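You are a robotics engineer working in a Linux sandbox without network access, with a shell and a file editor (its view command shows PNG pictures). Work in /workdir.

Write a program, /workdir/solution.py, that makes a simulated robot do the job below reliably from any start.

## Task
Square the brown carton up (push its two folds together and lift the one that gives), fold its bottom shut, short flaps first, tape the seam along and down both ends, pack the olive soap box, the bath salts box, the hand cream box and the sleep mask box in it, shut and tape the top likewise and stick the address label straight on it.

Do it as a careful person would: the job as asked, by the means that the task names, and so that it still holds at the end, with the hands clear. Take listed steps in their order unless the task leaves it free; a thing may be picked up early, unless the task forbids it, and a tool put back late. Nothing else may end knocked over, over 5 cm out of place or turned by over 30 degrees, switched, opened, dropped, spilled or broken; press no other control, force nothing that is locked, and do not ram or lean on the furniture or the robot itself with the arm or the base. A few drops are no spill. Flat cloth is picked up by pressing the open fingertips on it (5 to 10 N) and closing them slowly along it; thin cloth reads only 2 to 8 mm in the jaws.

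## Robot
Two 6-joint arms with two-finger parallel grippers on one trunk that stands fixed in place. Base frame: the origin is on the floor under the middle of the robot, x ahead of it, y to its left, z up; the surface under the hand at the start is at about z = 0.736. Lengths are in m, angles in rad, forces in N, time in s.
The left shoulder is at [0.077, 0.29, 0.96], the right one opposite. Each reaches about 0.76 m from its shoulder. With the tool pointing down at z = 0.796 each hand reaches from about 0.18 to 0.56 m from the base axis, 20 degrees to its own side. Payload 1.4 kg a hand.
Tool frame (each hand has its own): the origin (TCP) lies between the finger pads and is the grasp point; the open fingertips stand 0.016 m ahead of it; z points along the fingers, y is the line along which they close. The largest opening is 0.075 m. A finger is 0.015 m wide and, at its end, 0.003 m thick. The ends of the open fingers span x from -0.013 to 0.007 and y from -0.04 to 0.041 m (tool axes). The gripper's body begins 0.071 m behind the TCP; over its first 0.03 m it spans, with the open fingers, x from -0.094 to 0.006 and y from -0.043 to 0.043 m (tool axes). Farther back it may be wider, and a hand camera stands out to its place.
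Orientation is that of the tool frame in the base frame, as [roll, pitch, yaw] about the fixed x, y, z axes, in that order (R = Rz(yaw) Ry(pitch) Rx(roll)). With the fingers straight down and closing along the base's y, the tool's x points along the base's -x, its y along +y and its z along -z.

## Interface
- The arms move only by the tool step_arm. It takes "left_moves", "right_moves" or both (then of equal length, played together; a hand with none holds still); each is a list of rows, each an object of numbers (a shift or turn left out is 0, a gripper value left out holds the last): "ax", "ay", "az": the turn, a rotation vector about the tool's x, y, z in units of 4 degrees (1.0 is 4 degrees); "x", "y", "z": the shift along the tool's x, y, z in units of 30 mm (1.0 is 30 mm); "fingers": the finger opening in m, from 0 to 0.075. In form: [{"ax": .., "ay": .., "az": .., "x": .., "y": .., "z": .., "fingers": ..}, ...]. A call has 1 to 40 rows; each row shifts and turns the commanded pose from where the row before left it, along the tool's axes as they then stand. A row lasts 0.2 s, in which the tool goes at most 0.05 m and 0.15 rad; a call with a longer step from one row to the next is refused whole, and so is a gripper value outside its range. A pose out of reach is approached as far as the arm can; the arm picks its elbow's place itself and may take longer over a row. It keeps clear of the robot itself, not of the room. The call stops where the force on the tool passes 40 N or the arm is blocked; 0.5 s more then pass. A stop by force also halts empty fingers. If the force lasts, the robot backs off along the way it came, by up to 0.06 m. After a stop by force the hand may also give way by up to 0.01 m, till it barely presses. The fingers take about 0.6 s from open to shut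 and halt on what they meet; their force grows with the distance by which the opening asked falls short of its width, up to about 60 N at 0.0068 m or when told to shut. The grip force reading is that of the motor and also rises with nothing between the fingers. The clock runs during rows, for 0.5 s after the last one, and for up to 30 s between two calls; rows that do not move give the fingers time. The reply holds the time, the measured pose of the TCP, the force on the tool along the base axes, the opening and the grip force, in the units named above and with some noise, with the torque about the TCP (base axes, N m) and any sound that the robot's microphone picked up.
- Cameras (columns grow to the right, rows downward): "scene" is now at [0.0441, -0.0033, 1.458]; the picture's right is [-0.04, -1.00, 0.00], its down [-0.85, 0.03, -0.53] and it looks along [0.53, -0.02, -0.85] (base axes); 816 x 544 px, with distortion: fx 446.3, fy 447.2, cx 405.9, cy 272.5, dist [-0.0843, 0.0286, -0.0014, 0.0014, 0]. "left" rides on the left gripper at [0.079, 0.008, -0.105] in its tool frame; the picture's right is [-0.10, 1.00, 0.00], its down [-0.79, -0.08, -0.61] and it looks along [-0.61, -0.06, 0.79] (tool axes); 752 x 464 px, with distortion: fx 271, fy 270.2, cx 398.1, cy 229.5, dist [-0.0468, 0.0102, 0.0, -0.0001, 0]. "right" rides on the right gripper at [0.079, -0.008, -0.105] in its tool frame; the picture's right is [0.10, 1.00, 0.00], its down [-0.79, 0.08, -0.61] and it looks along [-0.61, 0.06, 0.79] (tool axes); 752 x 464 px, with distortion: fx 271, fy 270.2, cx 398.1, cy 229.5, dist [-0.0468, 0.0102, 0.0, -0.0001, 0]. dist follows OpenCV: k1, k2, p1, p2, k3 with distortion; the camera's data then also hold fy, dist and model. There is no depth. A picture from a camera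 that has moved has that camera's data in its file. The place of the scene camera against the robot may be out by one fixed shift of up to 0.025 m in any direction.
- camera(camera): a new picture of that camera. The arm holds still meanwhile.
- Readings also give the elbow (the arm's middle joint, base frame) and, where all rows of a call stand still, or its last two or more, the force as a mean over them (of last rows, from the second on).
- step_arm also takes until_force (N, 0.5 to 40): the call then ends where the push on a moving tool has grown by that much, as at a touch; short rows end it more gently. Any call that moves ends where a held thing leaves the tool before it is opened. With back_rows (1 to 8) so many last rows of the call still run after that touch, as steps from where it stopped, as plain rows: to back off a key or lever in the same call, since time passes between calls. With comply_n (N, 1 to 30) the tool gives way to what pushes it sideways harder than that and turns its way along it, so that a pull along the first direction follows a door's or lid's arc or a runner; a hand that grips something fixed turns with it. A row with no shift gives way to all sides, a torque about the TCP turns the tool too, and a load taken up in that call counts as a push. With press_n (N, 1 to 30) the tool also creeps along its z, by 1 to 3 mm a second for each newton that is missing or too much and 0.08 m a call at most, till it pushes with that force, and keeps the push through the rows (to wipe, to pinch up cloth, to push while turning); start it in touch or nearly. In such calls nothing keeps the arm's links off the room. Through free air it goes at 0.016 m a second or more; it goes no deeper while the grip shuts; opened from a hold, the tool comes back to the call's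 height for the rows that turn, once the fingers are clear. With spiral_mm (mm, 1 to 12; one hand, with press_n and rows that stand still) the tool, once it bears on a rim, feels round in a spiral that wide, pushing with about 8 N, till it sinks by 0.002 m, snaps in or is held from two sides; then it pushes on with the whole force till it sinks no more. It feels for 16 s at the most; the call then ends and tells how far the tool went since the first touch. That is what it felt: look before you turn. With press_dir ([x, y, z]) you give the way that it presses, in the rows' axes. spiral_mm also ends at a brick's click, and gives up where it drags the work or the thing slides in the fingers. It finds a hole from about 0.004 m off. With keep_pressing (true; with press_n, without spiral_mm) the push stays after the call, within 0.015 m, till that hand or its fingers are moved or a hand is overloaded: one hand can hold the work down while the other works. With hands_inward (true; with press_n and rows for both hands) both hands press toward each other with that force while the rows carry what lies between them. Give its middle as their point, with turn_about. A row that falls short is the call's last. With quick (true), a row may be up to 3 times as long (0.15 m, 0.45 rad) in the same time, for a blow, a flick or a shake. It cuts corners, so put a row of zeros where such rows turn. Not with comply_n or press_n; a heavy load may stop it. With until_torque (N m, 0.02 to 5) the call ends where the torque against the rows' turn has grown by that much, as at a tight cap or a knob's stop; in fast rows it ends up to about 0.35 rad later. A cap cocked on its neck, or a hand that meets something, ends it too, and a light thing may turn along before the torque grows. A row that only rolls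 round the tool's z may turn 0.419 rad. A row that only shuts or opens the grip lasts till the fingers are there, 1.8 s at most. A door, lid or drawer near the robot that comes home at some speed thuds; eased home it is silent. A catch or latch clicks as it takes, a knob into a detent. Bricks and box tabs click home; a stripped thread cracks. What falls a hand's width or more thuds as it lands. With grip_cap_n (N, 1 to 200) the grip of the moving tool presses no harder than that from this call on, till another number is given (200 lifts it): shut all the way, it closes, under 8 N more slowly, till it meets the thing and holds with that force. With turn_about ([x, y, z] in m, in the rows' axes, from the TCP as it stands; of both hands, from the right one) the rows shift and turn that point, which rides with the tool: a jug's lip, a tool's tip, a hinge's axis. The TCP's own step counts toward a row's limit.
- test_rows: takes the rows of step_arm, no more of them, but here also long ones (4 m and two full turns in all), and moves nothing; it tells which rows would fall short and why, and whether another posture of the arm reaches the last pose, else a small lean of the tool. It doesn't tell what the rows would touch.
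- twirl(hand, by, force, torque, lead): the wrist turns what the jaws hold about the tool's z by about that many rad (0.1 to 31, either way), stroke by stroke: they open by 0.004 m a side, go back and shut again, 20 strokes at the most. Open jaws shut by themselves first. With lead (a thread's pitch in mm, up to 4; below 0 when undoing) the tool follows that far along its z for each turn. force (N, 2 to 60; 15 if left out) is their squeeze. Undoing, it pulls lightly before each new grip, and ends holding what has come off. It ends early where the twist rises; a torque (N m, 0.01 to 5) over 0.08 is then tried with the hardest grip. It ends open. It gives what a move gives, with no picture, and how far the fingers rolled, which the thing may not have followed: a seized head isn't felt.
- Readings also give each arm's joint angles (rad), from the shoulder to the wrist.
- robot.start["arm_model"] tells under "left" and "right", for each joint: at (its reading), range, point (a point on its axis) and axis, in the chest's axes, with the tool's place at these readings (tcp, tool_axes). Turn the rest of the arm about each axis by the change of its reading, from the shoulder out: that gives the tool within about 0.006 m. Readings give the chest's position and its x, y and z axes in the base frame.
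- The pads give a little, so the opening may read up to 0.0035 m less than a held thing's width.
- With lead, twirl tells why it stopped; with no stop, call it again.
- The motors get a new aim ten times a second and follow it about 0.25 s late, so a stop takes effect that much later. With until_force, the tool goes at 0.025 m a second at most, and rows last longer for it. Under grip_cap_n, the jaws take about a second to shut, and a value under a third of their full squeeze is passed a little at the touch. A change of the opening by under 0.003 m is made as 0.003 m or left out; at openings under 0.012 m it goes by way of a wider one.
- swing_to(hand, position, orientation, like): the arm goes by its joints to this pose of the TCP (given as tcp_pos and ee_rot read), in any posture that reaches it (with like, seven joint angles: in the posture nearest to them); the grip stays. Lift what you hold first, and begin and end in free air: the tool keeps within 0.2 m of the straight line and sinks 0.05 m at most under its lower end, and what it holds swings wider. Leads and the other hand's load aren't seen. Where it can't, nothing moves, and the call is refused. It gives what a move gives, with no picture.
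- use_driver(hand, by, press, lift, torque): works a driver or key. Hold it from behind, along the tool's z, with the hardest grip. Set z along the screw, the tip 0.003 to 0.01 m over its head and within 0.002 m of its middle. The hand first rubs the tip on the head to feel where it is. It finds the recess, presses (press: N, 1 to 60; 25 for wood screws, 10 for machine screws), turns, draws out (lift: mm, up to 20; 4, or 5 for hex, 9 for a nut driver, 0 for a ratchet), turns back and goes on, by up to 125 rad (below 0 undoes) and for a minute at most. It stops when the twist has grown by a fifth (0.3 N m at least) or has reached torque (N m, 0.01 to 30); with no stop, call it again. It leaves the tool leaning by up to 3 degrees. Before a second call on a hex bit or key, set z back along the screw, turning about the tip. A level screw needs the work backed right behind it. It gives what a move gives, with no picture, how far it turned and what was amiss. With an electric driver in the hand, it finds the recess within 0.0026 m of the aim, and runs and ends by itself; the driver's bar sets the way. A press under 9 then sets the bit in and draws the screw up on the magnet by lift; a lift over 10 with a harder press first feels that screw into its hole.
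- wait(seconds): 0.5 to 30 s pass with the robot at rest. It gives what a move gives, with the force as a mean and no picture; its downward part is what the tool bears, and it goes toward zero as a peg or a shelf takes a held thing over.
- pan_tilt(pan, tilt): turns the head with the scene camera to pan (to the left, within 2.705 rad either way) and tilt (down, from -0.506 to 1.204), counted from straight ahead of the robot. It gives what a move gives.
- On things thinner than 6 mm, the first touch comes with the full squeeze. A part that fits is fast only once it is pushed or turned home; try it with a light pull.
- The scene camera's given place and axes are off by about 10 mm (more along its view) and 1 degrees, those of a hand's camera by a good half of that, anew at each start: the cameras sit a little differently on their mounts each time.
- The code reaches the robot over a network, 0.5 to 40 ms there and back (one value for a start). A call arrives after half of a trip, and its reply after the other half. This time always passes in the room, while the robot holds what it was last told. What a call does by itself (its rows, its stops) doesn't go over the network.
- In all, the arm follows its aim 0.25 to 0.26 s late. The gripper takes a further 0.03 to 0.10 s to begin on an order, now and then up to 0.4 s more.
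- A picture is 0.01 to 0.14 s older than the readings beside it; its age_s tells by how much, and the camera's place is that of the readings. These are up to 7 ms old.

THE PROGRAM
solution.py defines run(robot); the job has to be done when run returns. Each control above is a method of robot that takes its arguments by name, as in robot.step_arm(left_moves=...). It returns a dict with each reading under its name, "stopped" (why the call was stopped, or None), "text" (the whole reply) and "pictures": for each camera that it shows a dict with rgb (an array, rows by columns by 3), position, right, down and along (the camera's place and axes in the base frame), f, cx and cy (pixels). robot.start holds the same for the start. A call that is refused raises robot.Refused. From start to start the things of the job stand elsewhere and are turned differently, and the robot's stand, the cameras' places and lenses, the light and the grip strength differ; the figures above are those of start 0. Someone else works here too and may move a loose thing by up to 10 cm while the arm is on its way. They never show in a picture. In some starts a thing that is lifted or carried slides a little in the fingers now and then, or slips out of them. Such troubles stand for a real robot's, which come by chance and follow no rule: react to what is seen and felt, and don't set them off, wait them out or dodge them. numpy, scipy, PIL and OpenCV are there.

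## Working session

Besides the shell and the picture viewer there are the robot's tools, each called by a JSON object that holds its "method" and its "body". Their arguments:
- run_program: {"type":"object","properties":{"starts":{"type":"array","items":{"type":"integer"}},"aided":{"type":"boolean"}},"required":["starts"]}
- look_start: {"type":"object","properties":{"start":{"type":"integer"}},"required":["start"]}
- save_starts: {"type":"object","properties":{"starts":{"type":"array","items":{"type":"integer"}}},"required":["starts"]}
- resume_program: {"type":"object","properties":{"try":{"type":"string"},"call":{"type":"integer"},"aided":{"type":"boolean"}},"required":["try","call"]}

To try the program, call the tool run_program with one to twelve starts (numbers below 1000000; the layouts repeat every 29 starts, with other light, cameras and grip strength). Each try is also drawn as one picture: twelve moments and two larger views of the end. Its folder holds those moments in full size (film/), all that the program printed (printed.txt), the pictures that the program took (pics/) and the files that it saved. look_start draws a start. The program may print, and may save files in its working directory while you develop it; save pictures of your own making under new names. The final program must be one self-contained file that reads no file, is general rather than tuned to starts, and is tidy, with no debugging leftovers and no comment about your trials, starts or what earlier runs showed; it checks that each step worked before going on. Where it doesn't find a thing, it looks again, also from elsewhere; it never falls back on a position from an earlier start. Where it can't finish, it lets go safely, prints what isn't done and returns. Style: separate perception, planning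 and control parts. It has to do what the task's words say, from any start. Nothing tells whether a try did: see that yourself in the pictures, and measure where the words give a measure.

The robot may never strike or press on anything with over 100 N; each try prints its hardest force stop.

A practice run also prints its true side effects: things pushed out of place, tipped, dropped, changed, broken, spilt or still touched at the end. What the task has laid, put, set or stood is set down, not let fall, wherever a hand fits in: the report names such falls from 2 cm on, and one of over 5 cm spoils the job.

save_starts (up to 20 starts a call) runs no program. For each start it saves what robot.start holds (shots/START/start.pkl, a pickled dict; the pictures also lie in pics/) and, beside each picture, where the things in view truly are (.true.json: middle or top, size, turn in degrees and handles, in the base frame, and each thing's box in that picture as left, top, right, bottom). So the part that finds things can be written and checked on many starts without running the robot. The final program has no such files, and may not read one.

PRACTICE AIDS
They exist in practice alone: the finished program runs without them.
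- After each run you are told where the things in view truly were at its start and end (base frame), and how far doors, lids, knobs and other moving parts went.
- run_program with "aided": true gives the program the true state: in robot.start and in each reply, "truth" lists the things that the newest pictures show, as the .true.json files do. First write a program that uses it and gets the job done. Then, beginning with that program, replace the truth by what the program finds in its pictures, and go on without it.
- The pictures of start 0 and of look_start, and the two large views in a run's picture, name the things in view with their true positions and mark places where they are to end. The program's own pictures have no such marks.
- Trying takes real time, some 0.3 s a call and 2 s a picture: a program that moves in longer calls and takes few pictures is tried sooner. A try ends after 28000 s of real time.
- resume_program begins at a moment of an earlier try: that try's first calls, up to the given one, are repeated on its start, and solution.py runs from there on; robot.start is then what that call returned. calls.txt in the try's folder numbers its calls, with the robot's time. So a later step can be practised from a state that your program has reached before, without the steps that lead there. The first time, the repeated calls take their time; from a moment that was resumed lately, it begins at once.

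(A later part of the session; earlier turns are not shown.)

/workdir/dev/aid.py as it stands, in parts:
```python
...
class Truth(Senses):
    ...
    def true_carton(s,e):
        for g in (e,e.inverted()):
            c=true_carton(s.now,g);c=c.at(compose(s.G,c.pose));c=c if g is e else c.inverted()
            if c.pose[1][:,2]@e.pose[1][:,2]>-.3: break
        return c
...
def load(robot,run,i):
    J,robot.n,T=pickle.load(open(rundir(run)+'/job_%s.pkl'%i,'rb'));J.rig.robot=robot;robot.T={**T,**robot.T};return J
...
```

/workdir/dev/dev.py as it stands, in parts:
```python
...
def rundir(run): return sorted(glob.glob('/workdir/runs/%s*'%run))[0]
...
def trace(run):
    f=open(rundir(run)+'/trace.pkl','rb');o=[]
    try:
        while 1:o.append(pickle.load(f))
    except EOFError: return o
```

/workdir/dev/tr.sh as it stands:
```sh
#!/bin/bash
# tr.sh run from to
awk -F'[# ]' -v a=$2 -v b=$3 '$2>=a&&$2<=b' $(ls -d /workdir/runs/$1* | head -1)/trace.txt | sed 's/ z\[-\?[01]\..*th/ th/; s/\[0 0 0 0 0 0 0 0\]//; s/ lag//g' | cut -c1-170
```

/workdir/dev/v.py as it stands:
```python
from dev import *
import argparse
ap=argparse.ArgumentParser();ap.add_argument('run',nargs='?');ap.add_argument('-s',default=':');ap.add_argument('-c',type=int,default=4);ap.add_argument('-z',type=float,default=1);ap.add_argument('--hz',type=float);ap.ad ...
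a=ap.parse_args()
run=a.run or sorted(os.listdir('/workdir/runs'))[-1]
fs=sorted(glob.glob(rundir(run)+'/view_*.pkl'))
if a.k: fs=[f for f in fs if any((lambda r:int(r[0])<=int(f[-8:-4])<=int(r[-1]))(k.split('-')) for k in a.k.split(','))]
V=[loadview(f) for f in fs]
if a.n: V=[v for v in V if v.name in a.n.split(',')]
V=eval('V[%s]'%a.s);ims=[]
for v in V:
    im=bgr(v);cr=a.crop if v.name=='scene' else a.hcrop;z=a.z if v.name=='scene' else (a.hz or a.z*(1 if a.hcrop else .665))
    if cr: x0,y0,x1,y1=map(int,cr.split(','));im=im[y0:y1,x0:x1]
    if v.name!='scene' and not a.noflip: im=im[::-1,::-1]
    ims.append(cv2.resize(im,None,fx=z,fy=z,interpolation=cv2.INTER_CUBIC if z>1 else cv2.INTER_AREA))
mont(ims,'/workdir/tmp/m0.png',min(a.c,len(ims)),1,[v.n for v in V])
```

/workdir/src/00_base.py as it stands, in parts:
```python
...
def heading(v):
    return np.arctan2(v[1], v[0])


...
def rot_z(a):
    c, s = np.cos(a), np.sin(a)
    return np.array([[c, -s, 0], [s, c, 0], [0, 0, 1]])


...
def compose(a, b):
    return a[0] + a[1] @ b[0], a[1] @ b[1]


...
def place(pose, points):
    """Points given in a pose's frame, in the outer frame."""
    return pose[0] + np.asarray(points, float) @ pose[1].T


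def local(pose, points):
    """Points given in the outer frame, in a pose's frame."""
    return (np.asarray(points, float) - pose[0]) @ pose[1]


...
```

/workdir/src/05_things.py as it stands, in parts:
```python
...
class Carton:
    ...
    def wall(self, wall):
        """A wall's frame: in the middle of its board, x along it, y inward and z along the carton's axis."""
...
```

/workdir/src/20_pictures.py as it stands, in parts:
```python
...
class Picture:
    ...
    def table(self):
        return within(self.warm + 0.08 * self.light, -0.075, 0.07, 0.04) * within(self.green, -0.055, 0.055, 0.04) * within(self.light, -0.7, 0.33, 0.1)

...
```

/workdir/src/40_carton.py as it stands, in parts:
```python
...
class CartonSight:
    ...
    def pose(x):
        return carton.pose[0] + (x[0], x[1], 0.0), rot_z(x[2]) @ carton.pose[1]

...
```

{"method": "run_program", "body": {"starts": [14,1,5], "aided": true}}

```text
start 14: the program ran to its end; ended at 467 s after 267 calls; force stops 0; side effects: none; picture: runs/070_start14/film.png
truly, at the start (base frame, m): brown carton middle [0.415, -0.135, 0.743], turned -92.0 degrees; olive soap box middle [0.365, 0.076, 0.757], turned 79.0 degrees; brown carton inside top [0.371, -0.133, 0.824], turned -92.0 degrees; bath salts box middle [0.437, 0.221, 0.763], turned 77.0 degrees; hand cream box middle [0.474, 0.082, 0.757], turned 60.0 degrees; sleep mask box middle [0.337, 0.208, 0.755], turned 159.0 degrees; address label middle [0.608, 0.067, 0.816], turned -90.0 degrees; brown carton left bottom flap middle [0.329, -0.101, 0.749], turned to 0.0 degrees (shut 90.0, open 0.0); brown carton front bottom flap middle [0.324, -0.131, 0.743], turned to 0.0 degrees (shut 90.0, open 0.0); brown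 carton left wall middle [0.416, -0.104, 0.749], turned to 2.0 degrees (shut 90.0, open 0.0); brown carton back bottom flap middle [0.318, -0.291, 0.752], turned to 0.0 degrees (shut 90.0, open 0.0); brown carton back wall middle [0.409, -0.294, 0.752], turned to 178.0 degrees (shut 90.0, open 0.0); brown carton left top flap middle [0.504, -0.108, 0.749], turned to 0.0 degrees (shut 90.0, open 0.0); twine spool middle [0.407, 0.32, 0.786], turned -87.0 degrees; brown carton front top flap middle [0.507, -0.138, 0.743], turned to 0.0 degrees (shut 90.0, open 0.0); brown carton back top flap middle [0.5, -0.298, 0.752], turned to 0.0 degrees (shut 90.0, open 0.0)
truly, at the end (base frame, m): brown carton middle [0.283, 0.052, 0.872], turned -82.0 degrees; brown carton inside top [0.363, 0.064, 0.917], turned -82.0 degrees; hand cream box middle [0.488, 0.117, 0.757], turned 45.0 degrees; address label middle [0.608, 0.067, 0.816], turned -90.0 degrees; brown carton front bottom flap middle [0.282, 0.052, 0.964], turned to -0.1 degrees (shut 90.0, open 0.0); brown carton right bottom flap middle [0.379, -0.05, 0.96], turned to 1.2 degrees (shut 90.0, open 0.0); brown carton left bottom flap middle [0.352, 0.135, 0.937], turned to 64.2 degrees (shut 90.0, open 0.0); brown carton back bottom flap middle [0.446, 0.069, 0.964], turned to -1.1 degrees (shut 90.0, open 0.0); brown carton right wall middle [0.38, -0.05, 0.872], turned to 87.6 degrees (shut 90.0, open 0.0); brown carton left wall middle [0.349, 0.171, 0.872], turned to 87.6 degrees (shut 90.0, open 0.0); brown carton back wall middle [0.445, 0.069, 0.872], turned to 92.4 degrees (shut 90.0, open 0.0); brown carton right top flap middle [0.379, -0.051, 0.785], turned to -0.2 degrees (shut 90.0, open 0.0); brown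 carton front top flap middle [0.283, 0.052, 0.781], turned to -0.0 degrees (shut 90.0, open 0.0); brown carton back top flap middle [0.445, 0.068, 0.781], turned to 0.8 degrees (shut 90.0, open 0.0); label feeder middle [0.634, 0.067, 0.778], turned -90.0 degrees
truly, parts that move: brown carton left bottom flap turns from 90 (shut) to 0 (open) degrees: 0 at the start, -45.9 to 110.7 on the way, 64.2 at the end; brown carton front bottom flap turns from 90 (shut) to 0 (open) degrees: 0 at the start, -0.1 to 1.8 on the way, -0.1 at the end; brown carton left wall turns from 90 (shut) to 0 (open) degrees: 2 at the start, 2 to 131.9 on the way, 87.6 at the end; brown carton back bottom flap turns from 90 (shut) to 0 (open) degrees: 0 at the start, -6.5 to 0 on the way, -1.1 at the end; brown carton back wall turns from 90 (shut) to 0 (open) degrees: 178 at the start, 48.1 to 178 on the way, 92.4 at the end; brown carton left top flap turns from 90 (shut) to 0 (open) degrees: 0 at the start, -0.6 to 2 on the way, 1.4 at the end; brown carton front top flap turns from 90 (shut) to 0 (open) degrees: 0 at the start, -0.4 to 1.6 on the way, -0 at the end; brown carton back top flap turns from 90 (shut) to 0 (open) degrees: 0 at the start, 0 to 0.8 on the way, 0.8 at the end
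> #5 open_up (0.41 -0.20 -92) 
> #34 stand_up (0.39 -0.14 -92) 
#50 hanging d[-10 -15 -24] r[-5 9 4] th55 up[2 -1 -1 -24] lo[0 0 0 0] ERR d[1 -6 -8] r[1 -1 0] th0 up[1 -1 -1 -2] lo[-1 0 0 1] ag0.61
> #72 lock (0.37 -0.15 -82) 
#106 find carton d[-50 -22 -1] r[0 0 9] th87 up[5 2 -4 12] lo[0 0 0 0] ERR d[-2 -4 -1] r[0 1 1] th-2 up[4 1 -3 -53] lo[0 -1 0 0] ag0.61
== step 2 at call 106 t 194 cpu 16
> #106 move_gun (0.46 -0.57 40) 
> #123 fold (0.42 -0.18 -53) 
#130 carton d[1 4 1] r[0 -1 -1] th89 up[2 0 -1 26] lo[0 0 0 0] ERR d[-1 0 0] r[0 0 0] th0 up[1 -1 0 -38] lo[0 -1 -1 1] ag0.80
#135 carton d[-95 -7 -3] r[2 0 -10] th88 up[0 1 -1 64] lo[0 0 1 0] FAILED ag0.67
Trouble with shutting and taping the bottom: the carton is not where it was.
#143 find carton d[-93 -6 -4] r[0 -2 -11] th87 up[1 3 -2 27] lo[0 0 0 0] ERR d[2 -4 -1] r[-2 -1 0] th-1 up[0 2 -1 -37] lo[0 0 0 0] ag0.53
> #172 shift_open (0.39 -0.12 -87) 
#192 find carton d[0 2 4] r[0 1 2] th87 up[3 4 -2 -3] lo[0 0 0 0] ERR d[-1 -1 1] r[0 1 0] th-1 up[3 2 -1 -67] lo[0 0 0 0] ag0.69
> #192 fold (0.42 -0.18 -53) 
#199 carton d[0 0 0] r[0 -1 0] th87 up[3 1 -2 -6] lo[0 0 0 0] ERR d[-1 -1 0] r[0 0 0] th-0 up[3 0 -1 -70] lo[0 0 0 -1] ag0.84
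#204 carton d[-92 -5 -1] r[0 0 0] th88 up[0 1 -1 64] lo[0 0 0 0] FAILED ag0.75
Trouble with shutting and taping the bottom: the carton is not where it was.
#212 find carton d[-91 -5 -3] r[-1 -2 0] th87 up[1 3 -1 20] lo[0 0 0 0] ERR d[1 -1 0] r[0 -1 0] th-0 up[1 1 1 -44] lo[0 0 0 0] ag0.69
#224 find box d[21 5 0] r[0 0 -13] ERR d[-10 0 -1] r[0 0 0]
> #248 fold (0.41 -0.20 -54) -0 fold_flaps:284 r.J6, -0 fold_flaps:286 r.J6
#255 carton d[-1 1 1] r[0 1 0] th87 up[2 1 -1 19] lo[0 0 0 0] ERR d[0 0 0] r[0 0 1] th-0 up[2 -1 0 -45] lo[0 0 0 -1] ag0.80
#260 carton d[-94 -5 0] r[0 0 2] th88 up[0 1 -1 64] lo[0 0 1 0] FAILED ag0.69
Trouble with shutting and taping the bottom: the carton is not where it was.
== step end at call 266 t 464 cpu 66

start 1: the program ran to its end; ended at 186 s after 140 calls; force stops 0; side effects: none; picture: runs/070_start1/film.png
truly, at the start (base frame, m): brown carton middle [0.458, -0.155, 0.733], turned -73.0 degrees; olive soap box middle [0.402, 0.045, 0.746], turned -75.0 degrees; brown carton inside top [0.415, -0.168, 0.815], turned -73.0 degrees; bath salts box middle [0.312, 0.086, 0.75], turned -59.0 degrees; hand cream box middle [0.317, 0.202, 0.746], turned 105.0 degrees; sleep mask box middle [0.444, 0.127, 0.744], turned -176.0 degrees; address label middle [0.562, 0.077, 0.807], turned -121.0 degrees; brown carton left bottom flap middle [0.365, -0.152, 0.74], turned to 0.0 degrees (shut 90.0, open 0.0); brown carton front bottom flap middle [0.37, -0.182, 0.733], turned to 0.0 degrees (shut 90.0, open 0.0); brown carton left wall middle [0.449, -0.127, 0.74], turned to 2.0 degrees (shut 90.0, open 0.0); brown carton back bottom flap middle [0.417, -0.335, 0.743], turned to 0.0 degrees (shut 90.0, open 0.0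); twine spool middle [0.411, 0.301, 0.776], turned -89.0 degrees; brown carton back wall middle [0.504, -0.308, 0.743], turned to 178.0 degrees (shut 90.0, open 0.0); brown carton left top flap middle [0.533, -0.101, 0.74], turned to 0.0 degrees (shut 90.0, open 0.0); brown carton front top flap middle [0.545, -0.129, 0.733], turned to 0.0 degrees (shut 90.0, open 0.0); brown carton back top flap middle [0.591, -0.282, 0.743], turned to 0.0 degrees (shut 90.0, open 0.0)
truly, at the end (base frame, m): brown carton middle [0.489, -0.226, 0.733], turned -80.0 degrees; olive soap box middle [0.402, 0.045, 0.746], turned -75.0 degrees; brown carton inside top [0.445, -0.234, 0.815], turned -80.0 degrees; bath salts box middle [0.312, 0.086, 0.75], turned -59.0 degrees; hand cream box middle [0.317, 0.202, 0.746], turned 105.0 degrees; sleep mask box middle [0.444, 0.127, 0.744], turned -176.0 degrees; address label middle [0.562, 0.077, 0.807], turned -121.0 degrees; brown carton back wall middle [0.517, -0.383, 0.743], turned to 178.0 degrees (shut 90.0, open 0.0); brown carton back bottom flap middle [0.428, -0.399, 0.743], turned to 0.0 degrees (shut 90.0, open 0.0); brown carton left wall middle [0.483, -0.196, 0.74], turned to 2.0 degrees (shut 90.0, open 0.0); brown carton left bottom flap middle [0.397, -0.212, 0.74], turned to 0.0 degrees (shut 90.0, open 0.0); brown carton back top flap middle [0.607, -0.367, 0.743], turned to 0.0 degrees (shut 90.0, open 0.0); brown carton left top flap middle [0.569, -0.18, 0.74], turned to 0.0 degrees (shut 90.0, open 0.0); brown carton front bottom flap middle [0.399, -0.242, 0.733], turned to 0.0 degrees (shut 90.0, open 0.0); red tape gun middle [0.441, -0.596, 0.761], turned 30.0 degrees; brown carton front top flap middle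 [0.579, -0.209, 0.733], turned to -0.0 degrees (shut 90.0, open 0.0)
truly, parts that move: brown carton left bottom flap turns from 90 (shut) to 0 (open) degrees: 0 at the start, 0 to 0 on the way, 0 at the end; brown carton front bottom flap turns from 90 (shut) to 0 (open) degrees: 0 at the start, 0 to 0 on the way, 0 at the end; brown carton left wall turns from 90 (shut) to 0 (open) degrees: 2 at the start, 2 to 2 on the way, 2 at the end; brown carton back bottom flap turns from 90 (shut) to 0 (open) degrees: 0 at the start, 0 to 0 on the way, 0 at the end; brown carton back wall turns from 90 (shut) to 0 (open) degrees: 178 at the start, 178 to 178 on the way, 178 at the end; brown carton left top flap turns from 90 (shut) to 0 (open) degrees: 0 at the start, 0 to 0 on the way, 0 at the end; brown carton front top flap turns from 90 (shut) to 0 (open) degrees: 0 at the start, 0 to 0 on the way, -0 at the end; brown carton back top flap turns from 90 (shut) to 0 (open) degrees: 0 at the start, 0 to 0 on the way, 0 at the end
> #5 move_gun (0.46 -0.57 40) 
> #22 open_up (0.48 -0.22 -73) 
Trouble with squaring the carton up: the left hand has slipped or is caught.
> #61 open_up (0.49 -0.25 -75) 
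Trouble with squaring the carton up: the left hand has slipped or is caught.
> #104 move_gun (0.44 -0.59 28) 
> #119 open_up (0.49 -0.28 -76) 
Trouble with squaring the carton up: the left hand has slipped or is caught.
== step end at call 139 t 183 cpu 20

start 5: the program ran to its end; ended at 424 s after 219 calls; force stops 0; side effects: supply carton front bottom is still touched; picture: runs/070_start5/film.png
truly, at the start (base frame, m): brown carton middle [0.502, -0.065, 0.738], turned -82.0 degrees; olive soap box middle [0.446, 0.149, 0.752], turned 52.0 degrees; brown carton inside top [0.458, -0.072, 0.819], turned -82.0 degrees; bath salts box middle [0.442, 0.331, 0.757], turned -39.0 degrees; hand cream box middle [0.545, 0.127, 0.752], turned 59.0 degrees; sleep mask box middle [0.636, 0.297, 0.75], turned -110.0 degrees; address label middle [0.663, 0.133, 0.811], turned -83.0 degrees; brown carton left bottom flap middle [0.411, -0.048, 0.744], turned to 0.0 degrees (shut 90.0, open 0.0); brown carton front bottom flap middle [0.412, -0.078, 0.738], turned to 0.0 degrees (shut 90.0, open 0.0); brown carton left wall middle [0.498, -0.036, 0.744], turned to 2.0 degrees (shut 90.0, open 0.0); brown carton back bottom flap middle [0.434, -0.237, 0.747], turned to 0.0 degrees (shut 90.0, open 0.0); twine spool middle [0.547, 0.369, 0.783], turned -92.0 degrees; brown carton back wall middle [0.524, -0.224, 0.747], turned to 178.0 degrees (shut 90.0, open 0.0); brown carton left top flap middle [0.585, -0.024, 0.744], turned to 0.0 degrees (shut 90.0, open 0.0); brown carton front top flap middle [0.593, -0.053, 0.738], turned to 0.0 degrees (shut 90.0, open 0.0); brown carton back top flap middle [0.615, -0.211, 0.747], turned to 0.0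 degrees (shut 90.0, open 0.0)
truly, at the end (base frame, m): brown carton middle [0.208, -0.004, 0.809], turned -103.0 degrees; olive soap box middle [0.446, 0.149, 0.752], turned 52.0 degrees; brown carton inside top [0.264, -0.023, 0.882], turned -103.0 degrees; bath salts box middle [0.442, 0.331, 0.757], turned -39.0 degrees; hand cream box middle [0.545, 0.127, 0.752], turned 59.0 degrees; sleep mask box middle [0.636, 0.297, 0.75], turned -110.0 degrees; address label middle [0.663, 0.133, 0.811], turned -83.0 degrees; red tape gun middle [0.433, -0.585, 0.765], turned 35.0 degrees; brown carton back bottom flap middle [0.318, -0.047, 0.956], turned to -1.4 degrees (shut 90.0, open 0.0); brown carton left bottom flap middle [0.272, 0.046, 0.9], turned to 72.0 degrees (shut 90.0, open 0.0); note pad middle [0.492, -0.699, 0.742], turned -100.0 degrees; brown carton left wall middle [0.305, 0.082, 0.849], turned to 87.6 degrees (shut 90.0, open 0.0); brown carton right bottom flap middle [0.222, -0.133, 0.913], turned to 1.3 degrees (shut 90.0, open 0.0); brown carton back wall middle [0.353, -0.048, 0.872], turned to 92.4 degrees (shut 90.0, open 0.0); brown carton right wall middle [0.256, -0.135, 0.832], turned to 87.6 degrees (shut 90.0, open 0.0)
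truly, parts that move: brown carton left bottom flap turns from 90 (shut) to 0 (open) degrees: 0 at the start, -42.1 to 127.9 on the way, 72 at the end; brown carton front bottom flap turns from 90 (shut) to 0 (open) degrees: 0 at the start, 0 to 1.2 on the way, 0.5 at the end; brown carton left wall turns from 90 (shut) to 0 (open) degrees: 2 at the start, 2 to 130.3 on the way, 87.6 at the end; brown carton back bottom flap turns from 90 (shut) to 0 (open) degrees: 0 at the start, -1.6 to 0.1 on the way, -1.4 at the end; brown carton back wall turns from 90 (shut) to 0 (open) degrees: 178 at the start, 49.7 to 178 on the way, 92.4 at the end; brown carton left top flap turns from 90 (shut) to 0 (open) degrees: 0 at the start, -0.5 to 3 on the way, 1.2 at the end; brown carton front top flap turns from 90 (shut) to 0 (open) degrees: 0 at the start, 0 to 1.4 on the way, 1.2 at the end; brown carton back top flap turns from 90 (shut) to 0 (open) degrees: 0 at the start, -0.3 to 1.5 on the way, -0.3 at the end
> #5 open_up (0.51 -0.12 -82) 
Trouble with squaring the carton up: the left hand has slipped or is caught.
> #45 open_up (0.51 -0.15 -80) 
> #74 stand_up (0.43 -0.14 -92) 
#90 hanging d[-12 -18 -17] r[-8 9 5] th52 up[2 1 0 -16] lo[0 0 0 0] ERR d[3 -4 -8] r[1 0 0] th0 up[2 1 0 4] lo[-1 0 0 0] ag0.75
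> #113 lock (0.40 -0.13 -83) 
== step 2 at call 148 t 230 cpu 17
> #148 move_gun (0.43 -0.58 35) 
> #164 fold (0.62 -0.17 -52) 
#175 carton d[-83 -73 -15] r[17 -1 -34] th88 up[1 1 -2 72] lo[1 -1 0 2] FAILED ag0.27
Trouble with shutting and taping the bottom: the carton is not to be seen.
#198 find carton d[-83 -74 -17] r[21 -1 -32] th88 up[1 1 -1 72] lo[0 -1 0 1] FAILED ag0.41
Trouble with shutting and taping the bottom: the carton is not to be seen.
#215 find carton d[-83 -75 -17] r[21 -1 -31] th88 up[0 1 -1 72] lo[0 -1 0 1] FAILED ag0.38
Trouble with shutting and taping the bottom: the carton is not to be seen.
== step end at call 218 t 421 cpu 72
```

```bash
cd /workdir && dev/tr.sh 070_start14 50 106 | cut -c1-150; echo; dev/tr.sh 070_start1 28 44| cut -c1-140; python3 dev/v.py 070_start14 -k 104-106 -c 3 -z 0.9
```

```text
#50 hanging d[-10 -15 -24] r[-5 9 4] th55 up[2 -1 -1 -24] lo[0 0 0 0] ERR d[1 -6 -8] r[1 -1 0] th0 up[1 -1 -1 -2] lo[-1 0 0 1] ag0.61
#51 lift_and_shear:162 r[-1 -1 -1] P[1 1 0] w59.9 C[487 33 977] y-73 th55 [0 0 0 -22 1 0 0 -1]
#52 lift_and_shear:163 r[-1 0 -2] P[-1 -1 1] w59.9 C[487 33 977] y-73 th55 [0 0 0 -22 0 1 0 -1]
#53 lift_and_shear:163 r[1 -1 0] P[-2 -1 1] w59.9 C[487 33 977] y-73 th55 [0 0 0 -22 0 1 0 -1]
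#54 lift_and_shear:163 r[0 1 3] P[-1 -1 0] w59.9 C[487 33 977] y-73 th55 [0 0 0 -22 0 1 0 -1]
#55 lift_and_shear:164 r[0 2 3] P[-1 -1 0] w2.6 C[487 32 976] y-73 th56 [0 -1 0 -22 0 1 0 -1]
#56 lift_and_shear:168 l[2 0 6] P[0 0 0] w3.0 r[-2 -3 -5] P[-2 0 2] w2.6 C[458 -3 1011] y-93 th72 [0 -2 0 2 0 1 0 -1]
#57 lift_and_shear:168 l[1 2 2] P[0 -1 1] w3.0 r[0 -3 -1] P[-2 0 1] w2.6 C[461 -2 1013] y-92 th99 [0 -2 -1 2 0 1 0 -1]
#58 lift_and_shear:168 l[-1 3 0] P[1 -1 0] w3.0 r[1 -3 1] P[-2 0 1] w2.6 C[461 -1 1014] y-92 th132 [0 0 -6 2 0 1 0 -1]
#59 lift_and_shear:168 l[-1 3 0] P[1 -1 0] w3.0 r[1 -3 1] P[-2 0 1] w2.6 C[461 -1 1014] y-92 th132 [0 0 -6 2 0 1 0 -1]
#60 lift_and_shear:168 l[2 -1 4] P[0 0 0] w3.0 r[-2 -5 -3] P[-1 1 1] w2.6 C[459 -4 1012] y-94 th85 [0 -2 -1 2 0 1 0 -1]
#61 stand_up:181 l[2 1 4] P[1 0 0] w42.9 C[457 -9 995] y-93 th78 [0 -7 -2 -6 0 1 0 -1]
#62 stand_up:182 l[6 -3 0] P[-1 0 2] w42.9 C[430 -16 968] y-78 th58 [0 -4 -1 -6 0 1 0 0]
#63 stand_up:184 l[1 0 0] P[0 0 0] w0.0 C[430 -16 968] y-77 th58 [0 -4 -1 -6 0 1 0 0]
#64 stand_up:186 r[0 -3 -1] P[0 1 1] w2.6 C[376 -145 910] y-81 th71 [0 -6 -1 -6 1 1 0 0]
#65 stand_up:186 r[-1 -1 -1] P[0 1 2] w2.6 C[375 -142 912] y-81 th71 [0 -6 -1 -6 1 1 0 0]
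#66 stand_up:187 r[-1 2 -1] P[0 0 1] w2.6 C[377 -144 875] y-82 th72 [0 -4 -1 -6 1 1 0 0]
#67 stand_up:188 r[-1 2 -1] P[0 0 1] w32.6 C[373 -144 872] y-82 th72 [0 -1 -1 -6 0 1 0 0]
#68 stand_up:189 r[-2 2 0] P[0 0 2] w32.6 C[373 -144 872] y-82 th72 [0 -1 -1 -6 0 1 0 0]
#69 rest:34 r[0 -1 -2] P[1 0 0] w0.0 C[373 -144 873] y-82 th72 [0 -1 -1 -6 0 1 0 0]
#72 find carton d[3 -24 0] r[0 1 10] th72 up[3 0 -1 -7] lo[0 0 0 0] ERR d[-1 -1 -2] r[0 1 0] th-0 up[3 1 0 -1] lo[0 -1 0 0] ag0.72
#73 lock:212 r[-2 0 -1] P[0 0 1] w40.0 C[373 -144 872] y-82 th72 [0 -1 -1 -6 0 1 0 0]
#74 lock:212 r[0 -1 0] P[0 0 1] w40.0 C[373 -144 872] y-82 th72 [0 -1 -1 -6 0 1 0 0]
#75 lock:213 l[2 -1 -1] P[0 0 0] w0.0 C[373 -144 872] y-82 th72 [0 -1 -1 -6 0 1 0 -1]
#76 lock:213 l[1 0 0] P[0 0 0] w0.0 C[373 -144 872] y-82 th72 [0 -1 -1 -6 0 1 0 -1]
#79 carton d[2 3 2] r[0 -1 0] th72 up[1 1 0 -7] lo[0 0 0 0] ERR d[2 2 0] r[0 0 0] th-0 up[1 2 1 -1] lo[0 -1 0 1] ag0.85
#80 lock:216 r[2 0 -1] P[0 0 1] w40.0 C[373 -144 872] y-82 th72 [0 -1 -1 -6 0 1 0 -1]
#81 lock:217 r[1 -1 -3] P[0 0 2] w2.6 C[373 -146 872] y-83 th73 [0 0 -1 -6 0 1 0 -1]
#84 carton d[1 -1 0] r[0 0 0] th72 up[1 1 0 -7] lo[0 0 0 0] ERR d[0 1 0] r[0 0 1] th-1 up[0 1 1 0] lo[0 -1 0 1] ag0.89
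#85 lock:220 l[-1 3 -1] P[0 0 0] w0.0 C[373 -146 873] y-83 th73 [0 0 -1 -6 0 1 0 -1]
#86 lock:224 l[-1 2 -2] P[0 -1 0] w0.0 r[2 1 -3] P[0 1 2] w2.6 C[373 -146 872] y-83 th73 [0 0 -1 -1 0 1 0 -1]
#87 lock:224 l[-2 1 -3] P[1 -3 0] w0.0 r[1 0 -3] P[0 3 2] w2.6 C[371 -149 873] y-82 th90 [0 1 -1 18 0 1 0 -1]
#88 lock:224 l[-2 3 -1] P[0 -3 -2] w0.0 r[2 0 -3] P[0 3 2] w2.6 C[372 -149 872] y-82 th90 [0 1 -1 36 0 1 0 -1]
#89 lock:224 l[-2 2 0] P[1 -2 -4] w0.0 r[2 0 -3] P[0 2 2] w2.6 C[372 -149 872] y-82 th90 [0 1 -1 57 0 1 0 -1]
#90 lock:224 l[-2 1 -1] P[0 -1 -4] w0.0 r[1 -1 -3] P[0 1 2] w2.6 C[372 -149 872] y-82 th90 [0 1 -1 81 1 0 0 -1]
#91 lock:224 l[-2 2 -2] P[0 1 -3] w0.0 r[2 -1 -3] P[0 0 2] w2.6 C[372 -149 872] y-82 th90 [0 1 -1 106 1 0 0 -1]
#92 lock:227 r[2 -1 -3] P[0 0 2] w32.6 C[372 -149 872] y-82 th90 [0 1 -1 106 1 0 0 -1]
#93 lock:228 r[1 0 -1] P[0 0 1] w32.6 C[372 -149 872] y-82 th90 [0 1 -1 106 1 0 0 -1]
#94 lock:230 r[0 1 0] P[0 0 0] w0.0 C[372 -149 872] y-82 th90 [0 1 -1 107 1 0 0 -1]
#95 lock:233 l[-2 3 -3] P[0 1 -3] w0.0 r[-1 -1 -1] P[0 0 0] w0.0 C[372 -149 872] y-82 th90 [0 2 -1 107 1 0 0 -1]
#96 lock:233 l[-4 4 -10] P[-1 1 -1] w0.0 r[-5 6 -1] P[-1 1 1] w0.0 C[369 -127 872] y-83 th88 [0 4 -1 108 1 0 0 -1]
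#97 lock:233 l[-4 4 -11] P[-1 1 -1] w0.0 r[-2 -2 -3] P[-1 3 -1] w0.0 C[368 -120 872] y-83 th92 [0 10 -1 107 1 0 0 -1]
#98 lock:233 l[-4 5 -11] P[-1 1 -1] w0.0 r[5 -15 -5] P[0 6 -4] w0.0 C[369 -119 872] y-83 th92 [1 9 -1 107 1 0 0 -1]
#99 lock:233 l[-6 8 -13] P[-1 1 -1] w0.0 r[11 -21 -6] P[-1 5 -3] w0.0 C[369 -114 872] y-81 th92 [2 2 -1 108 0 0 0 -1]
#100 lock:233 l[-8 12 -16] P[0 1 -1] w0.0 r[8 -21 -9] P[-1 3 -2] w0.0 C[368 -111 872] y-80 th92 [1 1 -1 111 0 1 0 -1]
#101 lock:234 l[-1 0 1] P[0 0 0] w0.0 r[-1 0 -2] P[0 0 1] w0.0 C[350 -101 872] y-74 th89 [1 1 -1 64 0 1 0 -1]
#102 rest:34 l[1 -2 -1] P[-1 0 1] w0.0 C[350 -101 872] y-74 th89 [1 1 -1 64 0 1 1 0]
#103 rest:34 r[-1 0 -1] P[1 0 0] w0.0 C[350 -100 873] y-74 th89 [1 1 -1 64 0 1 0 0]
#106 find carton d[-50 -22 -1] r[0 0 9] th87 up[5 2 -4 12] lo[0 0 0 0] ERR d[-2 -4 -1] r[0 1 1] th-2 up[4 1 -3 -53] lo[0 -1 0 0] ag0.61

#29 carton d[0 -1 0] r[0 0 -1] th2 up[1 1 0 0] lo[0 0 0 0] ERR d[0 -2 0] r[0 0 -1] th0 up[1 1 0 0] lo[0 0 0 0] ag0.93
#30 open_up:101 l[0 0 -1] P[0 0 0] w0.0 r[0 1 0] P[0 0 0] w33.9 C[481 -232 738] y-73 th2 
#31 open_up:102 l[-6 7 -1] P[1 -1 -4] w0.0 r[-4 1 0] P[0 0 -3] w33.9 C[481 -232 739] y-73 th2 
#32 open_up:103 r[-3 1 1] P[0 0 -3] w22.2 C[480 -230 739] y-73 th2 
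#33 open_up:107 l[0 0 1] P[0 -1 -4] w0.0 r[0 0 1] P[-1 2 -3] w21.8 C[475 -216 739] y-73 th2 
#34 open_up:108 l[-2 -1 1] P[3 -9 -4] w0.0 r[-2 3 1] P[-3 9 -1] w22.6 C[474 -216 739] y-73 th2 
#35 lift:89 l[21 -41 14] P[0 -2 1] w0.0 r[-27 51 6] P[-1 2 0] w21.8 C[489 -258 739] y-76 th2 
#36 perform:146 l[2 1 -1] P[-1 1 1] w0.0 r[-1 1 1] P[0 0 -1] w21.8 C[489 -258 738] y-76 th2 
#37 back_off:634 l[0 0 -1] P[0 0 0] w0.0 C[489 -258 738] y-76 th2 
#38 back_off:634 r[-3 2 1] P[0 0 1] w21.8 C[489 -258 738] y-76 th2 
#39 rest:34 l[-2 2 -1] P[1 -1 0] w0.0 C[489 -258 738] y-75 th2 
#40 rest:34 r[0 3 -1] P[1 -2 0] w0.0 C[489 -258 738] y-75 th2 
#43 find carton d[29 -4 -3] r[0 -2 1] th-1 up[0 0 0 1] lo[0 0 0 0] ERR d[2 -4 -3] r[0 0 1] th-3 up[0 0 0 0] lo[0 0 0 0] ag0.97
```

View /workdir/tmp/m0.png

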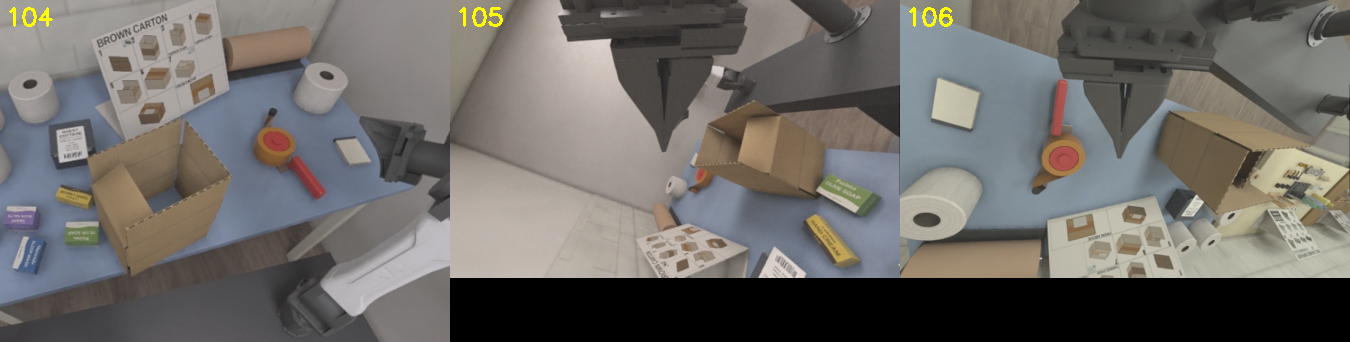

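```bash
cd /workdir && cat > tmp/p1.py <<'E'
import sys;sys.path.insert(0,'/workdir/dev')
from aid import *
for run in sys.argv[1:]:
    J=pickle.load(open(sorted(glob.glob(rundir(run)+'/job_c*.pkl'))[0],'rb'))[0];G=J.senses.G;k=0
    for d in trace(run):
        if d['where'].startswith('open_up:9'): k=0
        if not(d['where'].startswith(('open_up:1','lift:'))): continue
        k+=1
        if not 3<=k<=7: continue
        c=true_carton(d['T']);c=c.at(compose(G,c.pose));F=(c.wall(FAR)[0]+c.wall(FAR)[1]@(-LONG/2,BOARD/2,0),rot_z(heading(c.pose[1][:,0])))
        P=d['pose']['right'];w=d['w']['right'];t=[local(F,place(P,TIP+s*w/2*Y))*1000 for s in(-1,1)];z=F[1].T@P[1][:,2]
        print(run[-3:],d['n'],d['where'][-6:],'seam z%.1f'%((F[0][2]-J.table.height)*1000),'hook %.1f %.1f idle %.1f'%(t[0][0],t[0][2],t[1][2]),'lean %.0f across %.0f'%(deg(np.arcsin(-z[0])),deg(np.arctan2(z[1],-z[2]))),'w%.1f'%(w*1000))
E
python3 tmp/p1.py 070_start14 070_start1 070_start5; python3 dev/v.py 070_start1 -k 27-29 -c 3 -z 0.9
```

```text
t14 15 up:102 seam z4.7 hook 6.3 -3.6 idle 3.9 lean 13 across 11 w34.0
t14 16 up:103 seam z4.7 hook 0.4 -1.6 idle 3.5 lean 13 across 11 w22.6
t14 17 up:107 seam z4.7 hook -0.7 -1.1 idle 3.8 lean 13 across 11 w21.8
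t14 18 up:108 seam z4.8 hook -1.8 -1.2 idle 4.2 lean 14 across 11 w22.6
t14 19 ift:89 seam z9.8 hook -2.3 0.6 idle 7.0 lean 17 across 10 w22.6
rt1 32 up:103 seam z4.0 hook 0.8 0.3 idle 5.3 lean 13 across 14 w22.2
rt1 33 up:107 seam z4.0 hook -0.4 1.2 idle 6.1 lean 13 across 14 w21.8
rt1 34 up:108 seam z4.0 hook -2.6 1.3 idle 6.4 lean 14 across 14 w22.6
rt1 35 ift:89 seam z7.1 hook -100.2 9.5 idle 19.0 lean 27 across 10 w21.8
rt1 73 up:101 seam z9.9 hook 6.4 4.6 idle 14.1 lean 17 across 17 w33.9
rt1 74 up:102 seam z6.2 hook 6.0 -3.7 idle 5.5 lean 17 across 16 w33.9
rt1 75 up:103 seam z3.9 hook 1.0 -0.3 idle 5.7 lean 16 across 16 w22.2
rt1 76 up:107 seam z3.9 hook -0.7 0.5 idle 6.4 lean 16 across 16 w21.8
rt1 77 up:108 seam z4.2 hook -2.2 3.2 idle 9.5 lean 17 across 16 w22.6
rt1 128 up:101 seam z9.9 hook 6.9 9.4 idle 15.4 lean 11 across 20 w33.9
rt1 129 up:102 seam z3.9 hook 5.0 -0.4 idle 5.8 lean 11 across 19 w33.9
rt1 130 up:103 seam z3.9 hook 1.1 2.2 idle 6.3 lean 11 across 20 w22.2
rt1 131 up:107 seam z3.9 hook -0.3 3.2 idle 7.2 lean 11 across 20 w21.8
rt1 132 up:108 seam z3.9 hook -2.4 2.3 idle 6.7 lean 12 across 19 w23.0
rt5 13 up:101 seam z9.9 hook 5.3 9.1 idle 16.9 lean 13 across 10 w34.0
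rt5 14 up:102 seam z4.8 hook 4.8 -3.7 idle 3.9 lean 13 across 10 w33.8
rt5 15 up:103 seam z4.8 hook -1.2 -1.7 idle 3.5 lean 13 across 10 w22.3
rt5 16 up:107 seam z5.0 hook -2.5 -0.9 idle 4.1 lean 13 across 10 w21.9
rt5 17 up:108 seam z4.9 hook -4.2 -1.2 idle 4.2 lean 14 across 10 w22.6
rt5 54 up:101 seam z10.0 hook 7.3 7.5 idle 16.8 lean 16 across 14 w34.0
rt5 55 up:102 seam z7.1 hook 6.8 -5.7 idle 3.6 lean 16 across 13 w33.8
rt5 56 up:103 seam z4.7 hook 0.2 -2.6 idle 3.7 lean 17 across 13 w22.4
rt5 57 up:107 seam z4.7 hook -2.2 -1.8 idle 4.4 lean 17 across 13 w21.9
rt5 58 up:108 seam z4.8 hook -4.2 -1.8 idle 4.8 lean 17 across 13 w22.6
```

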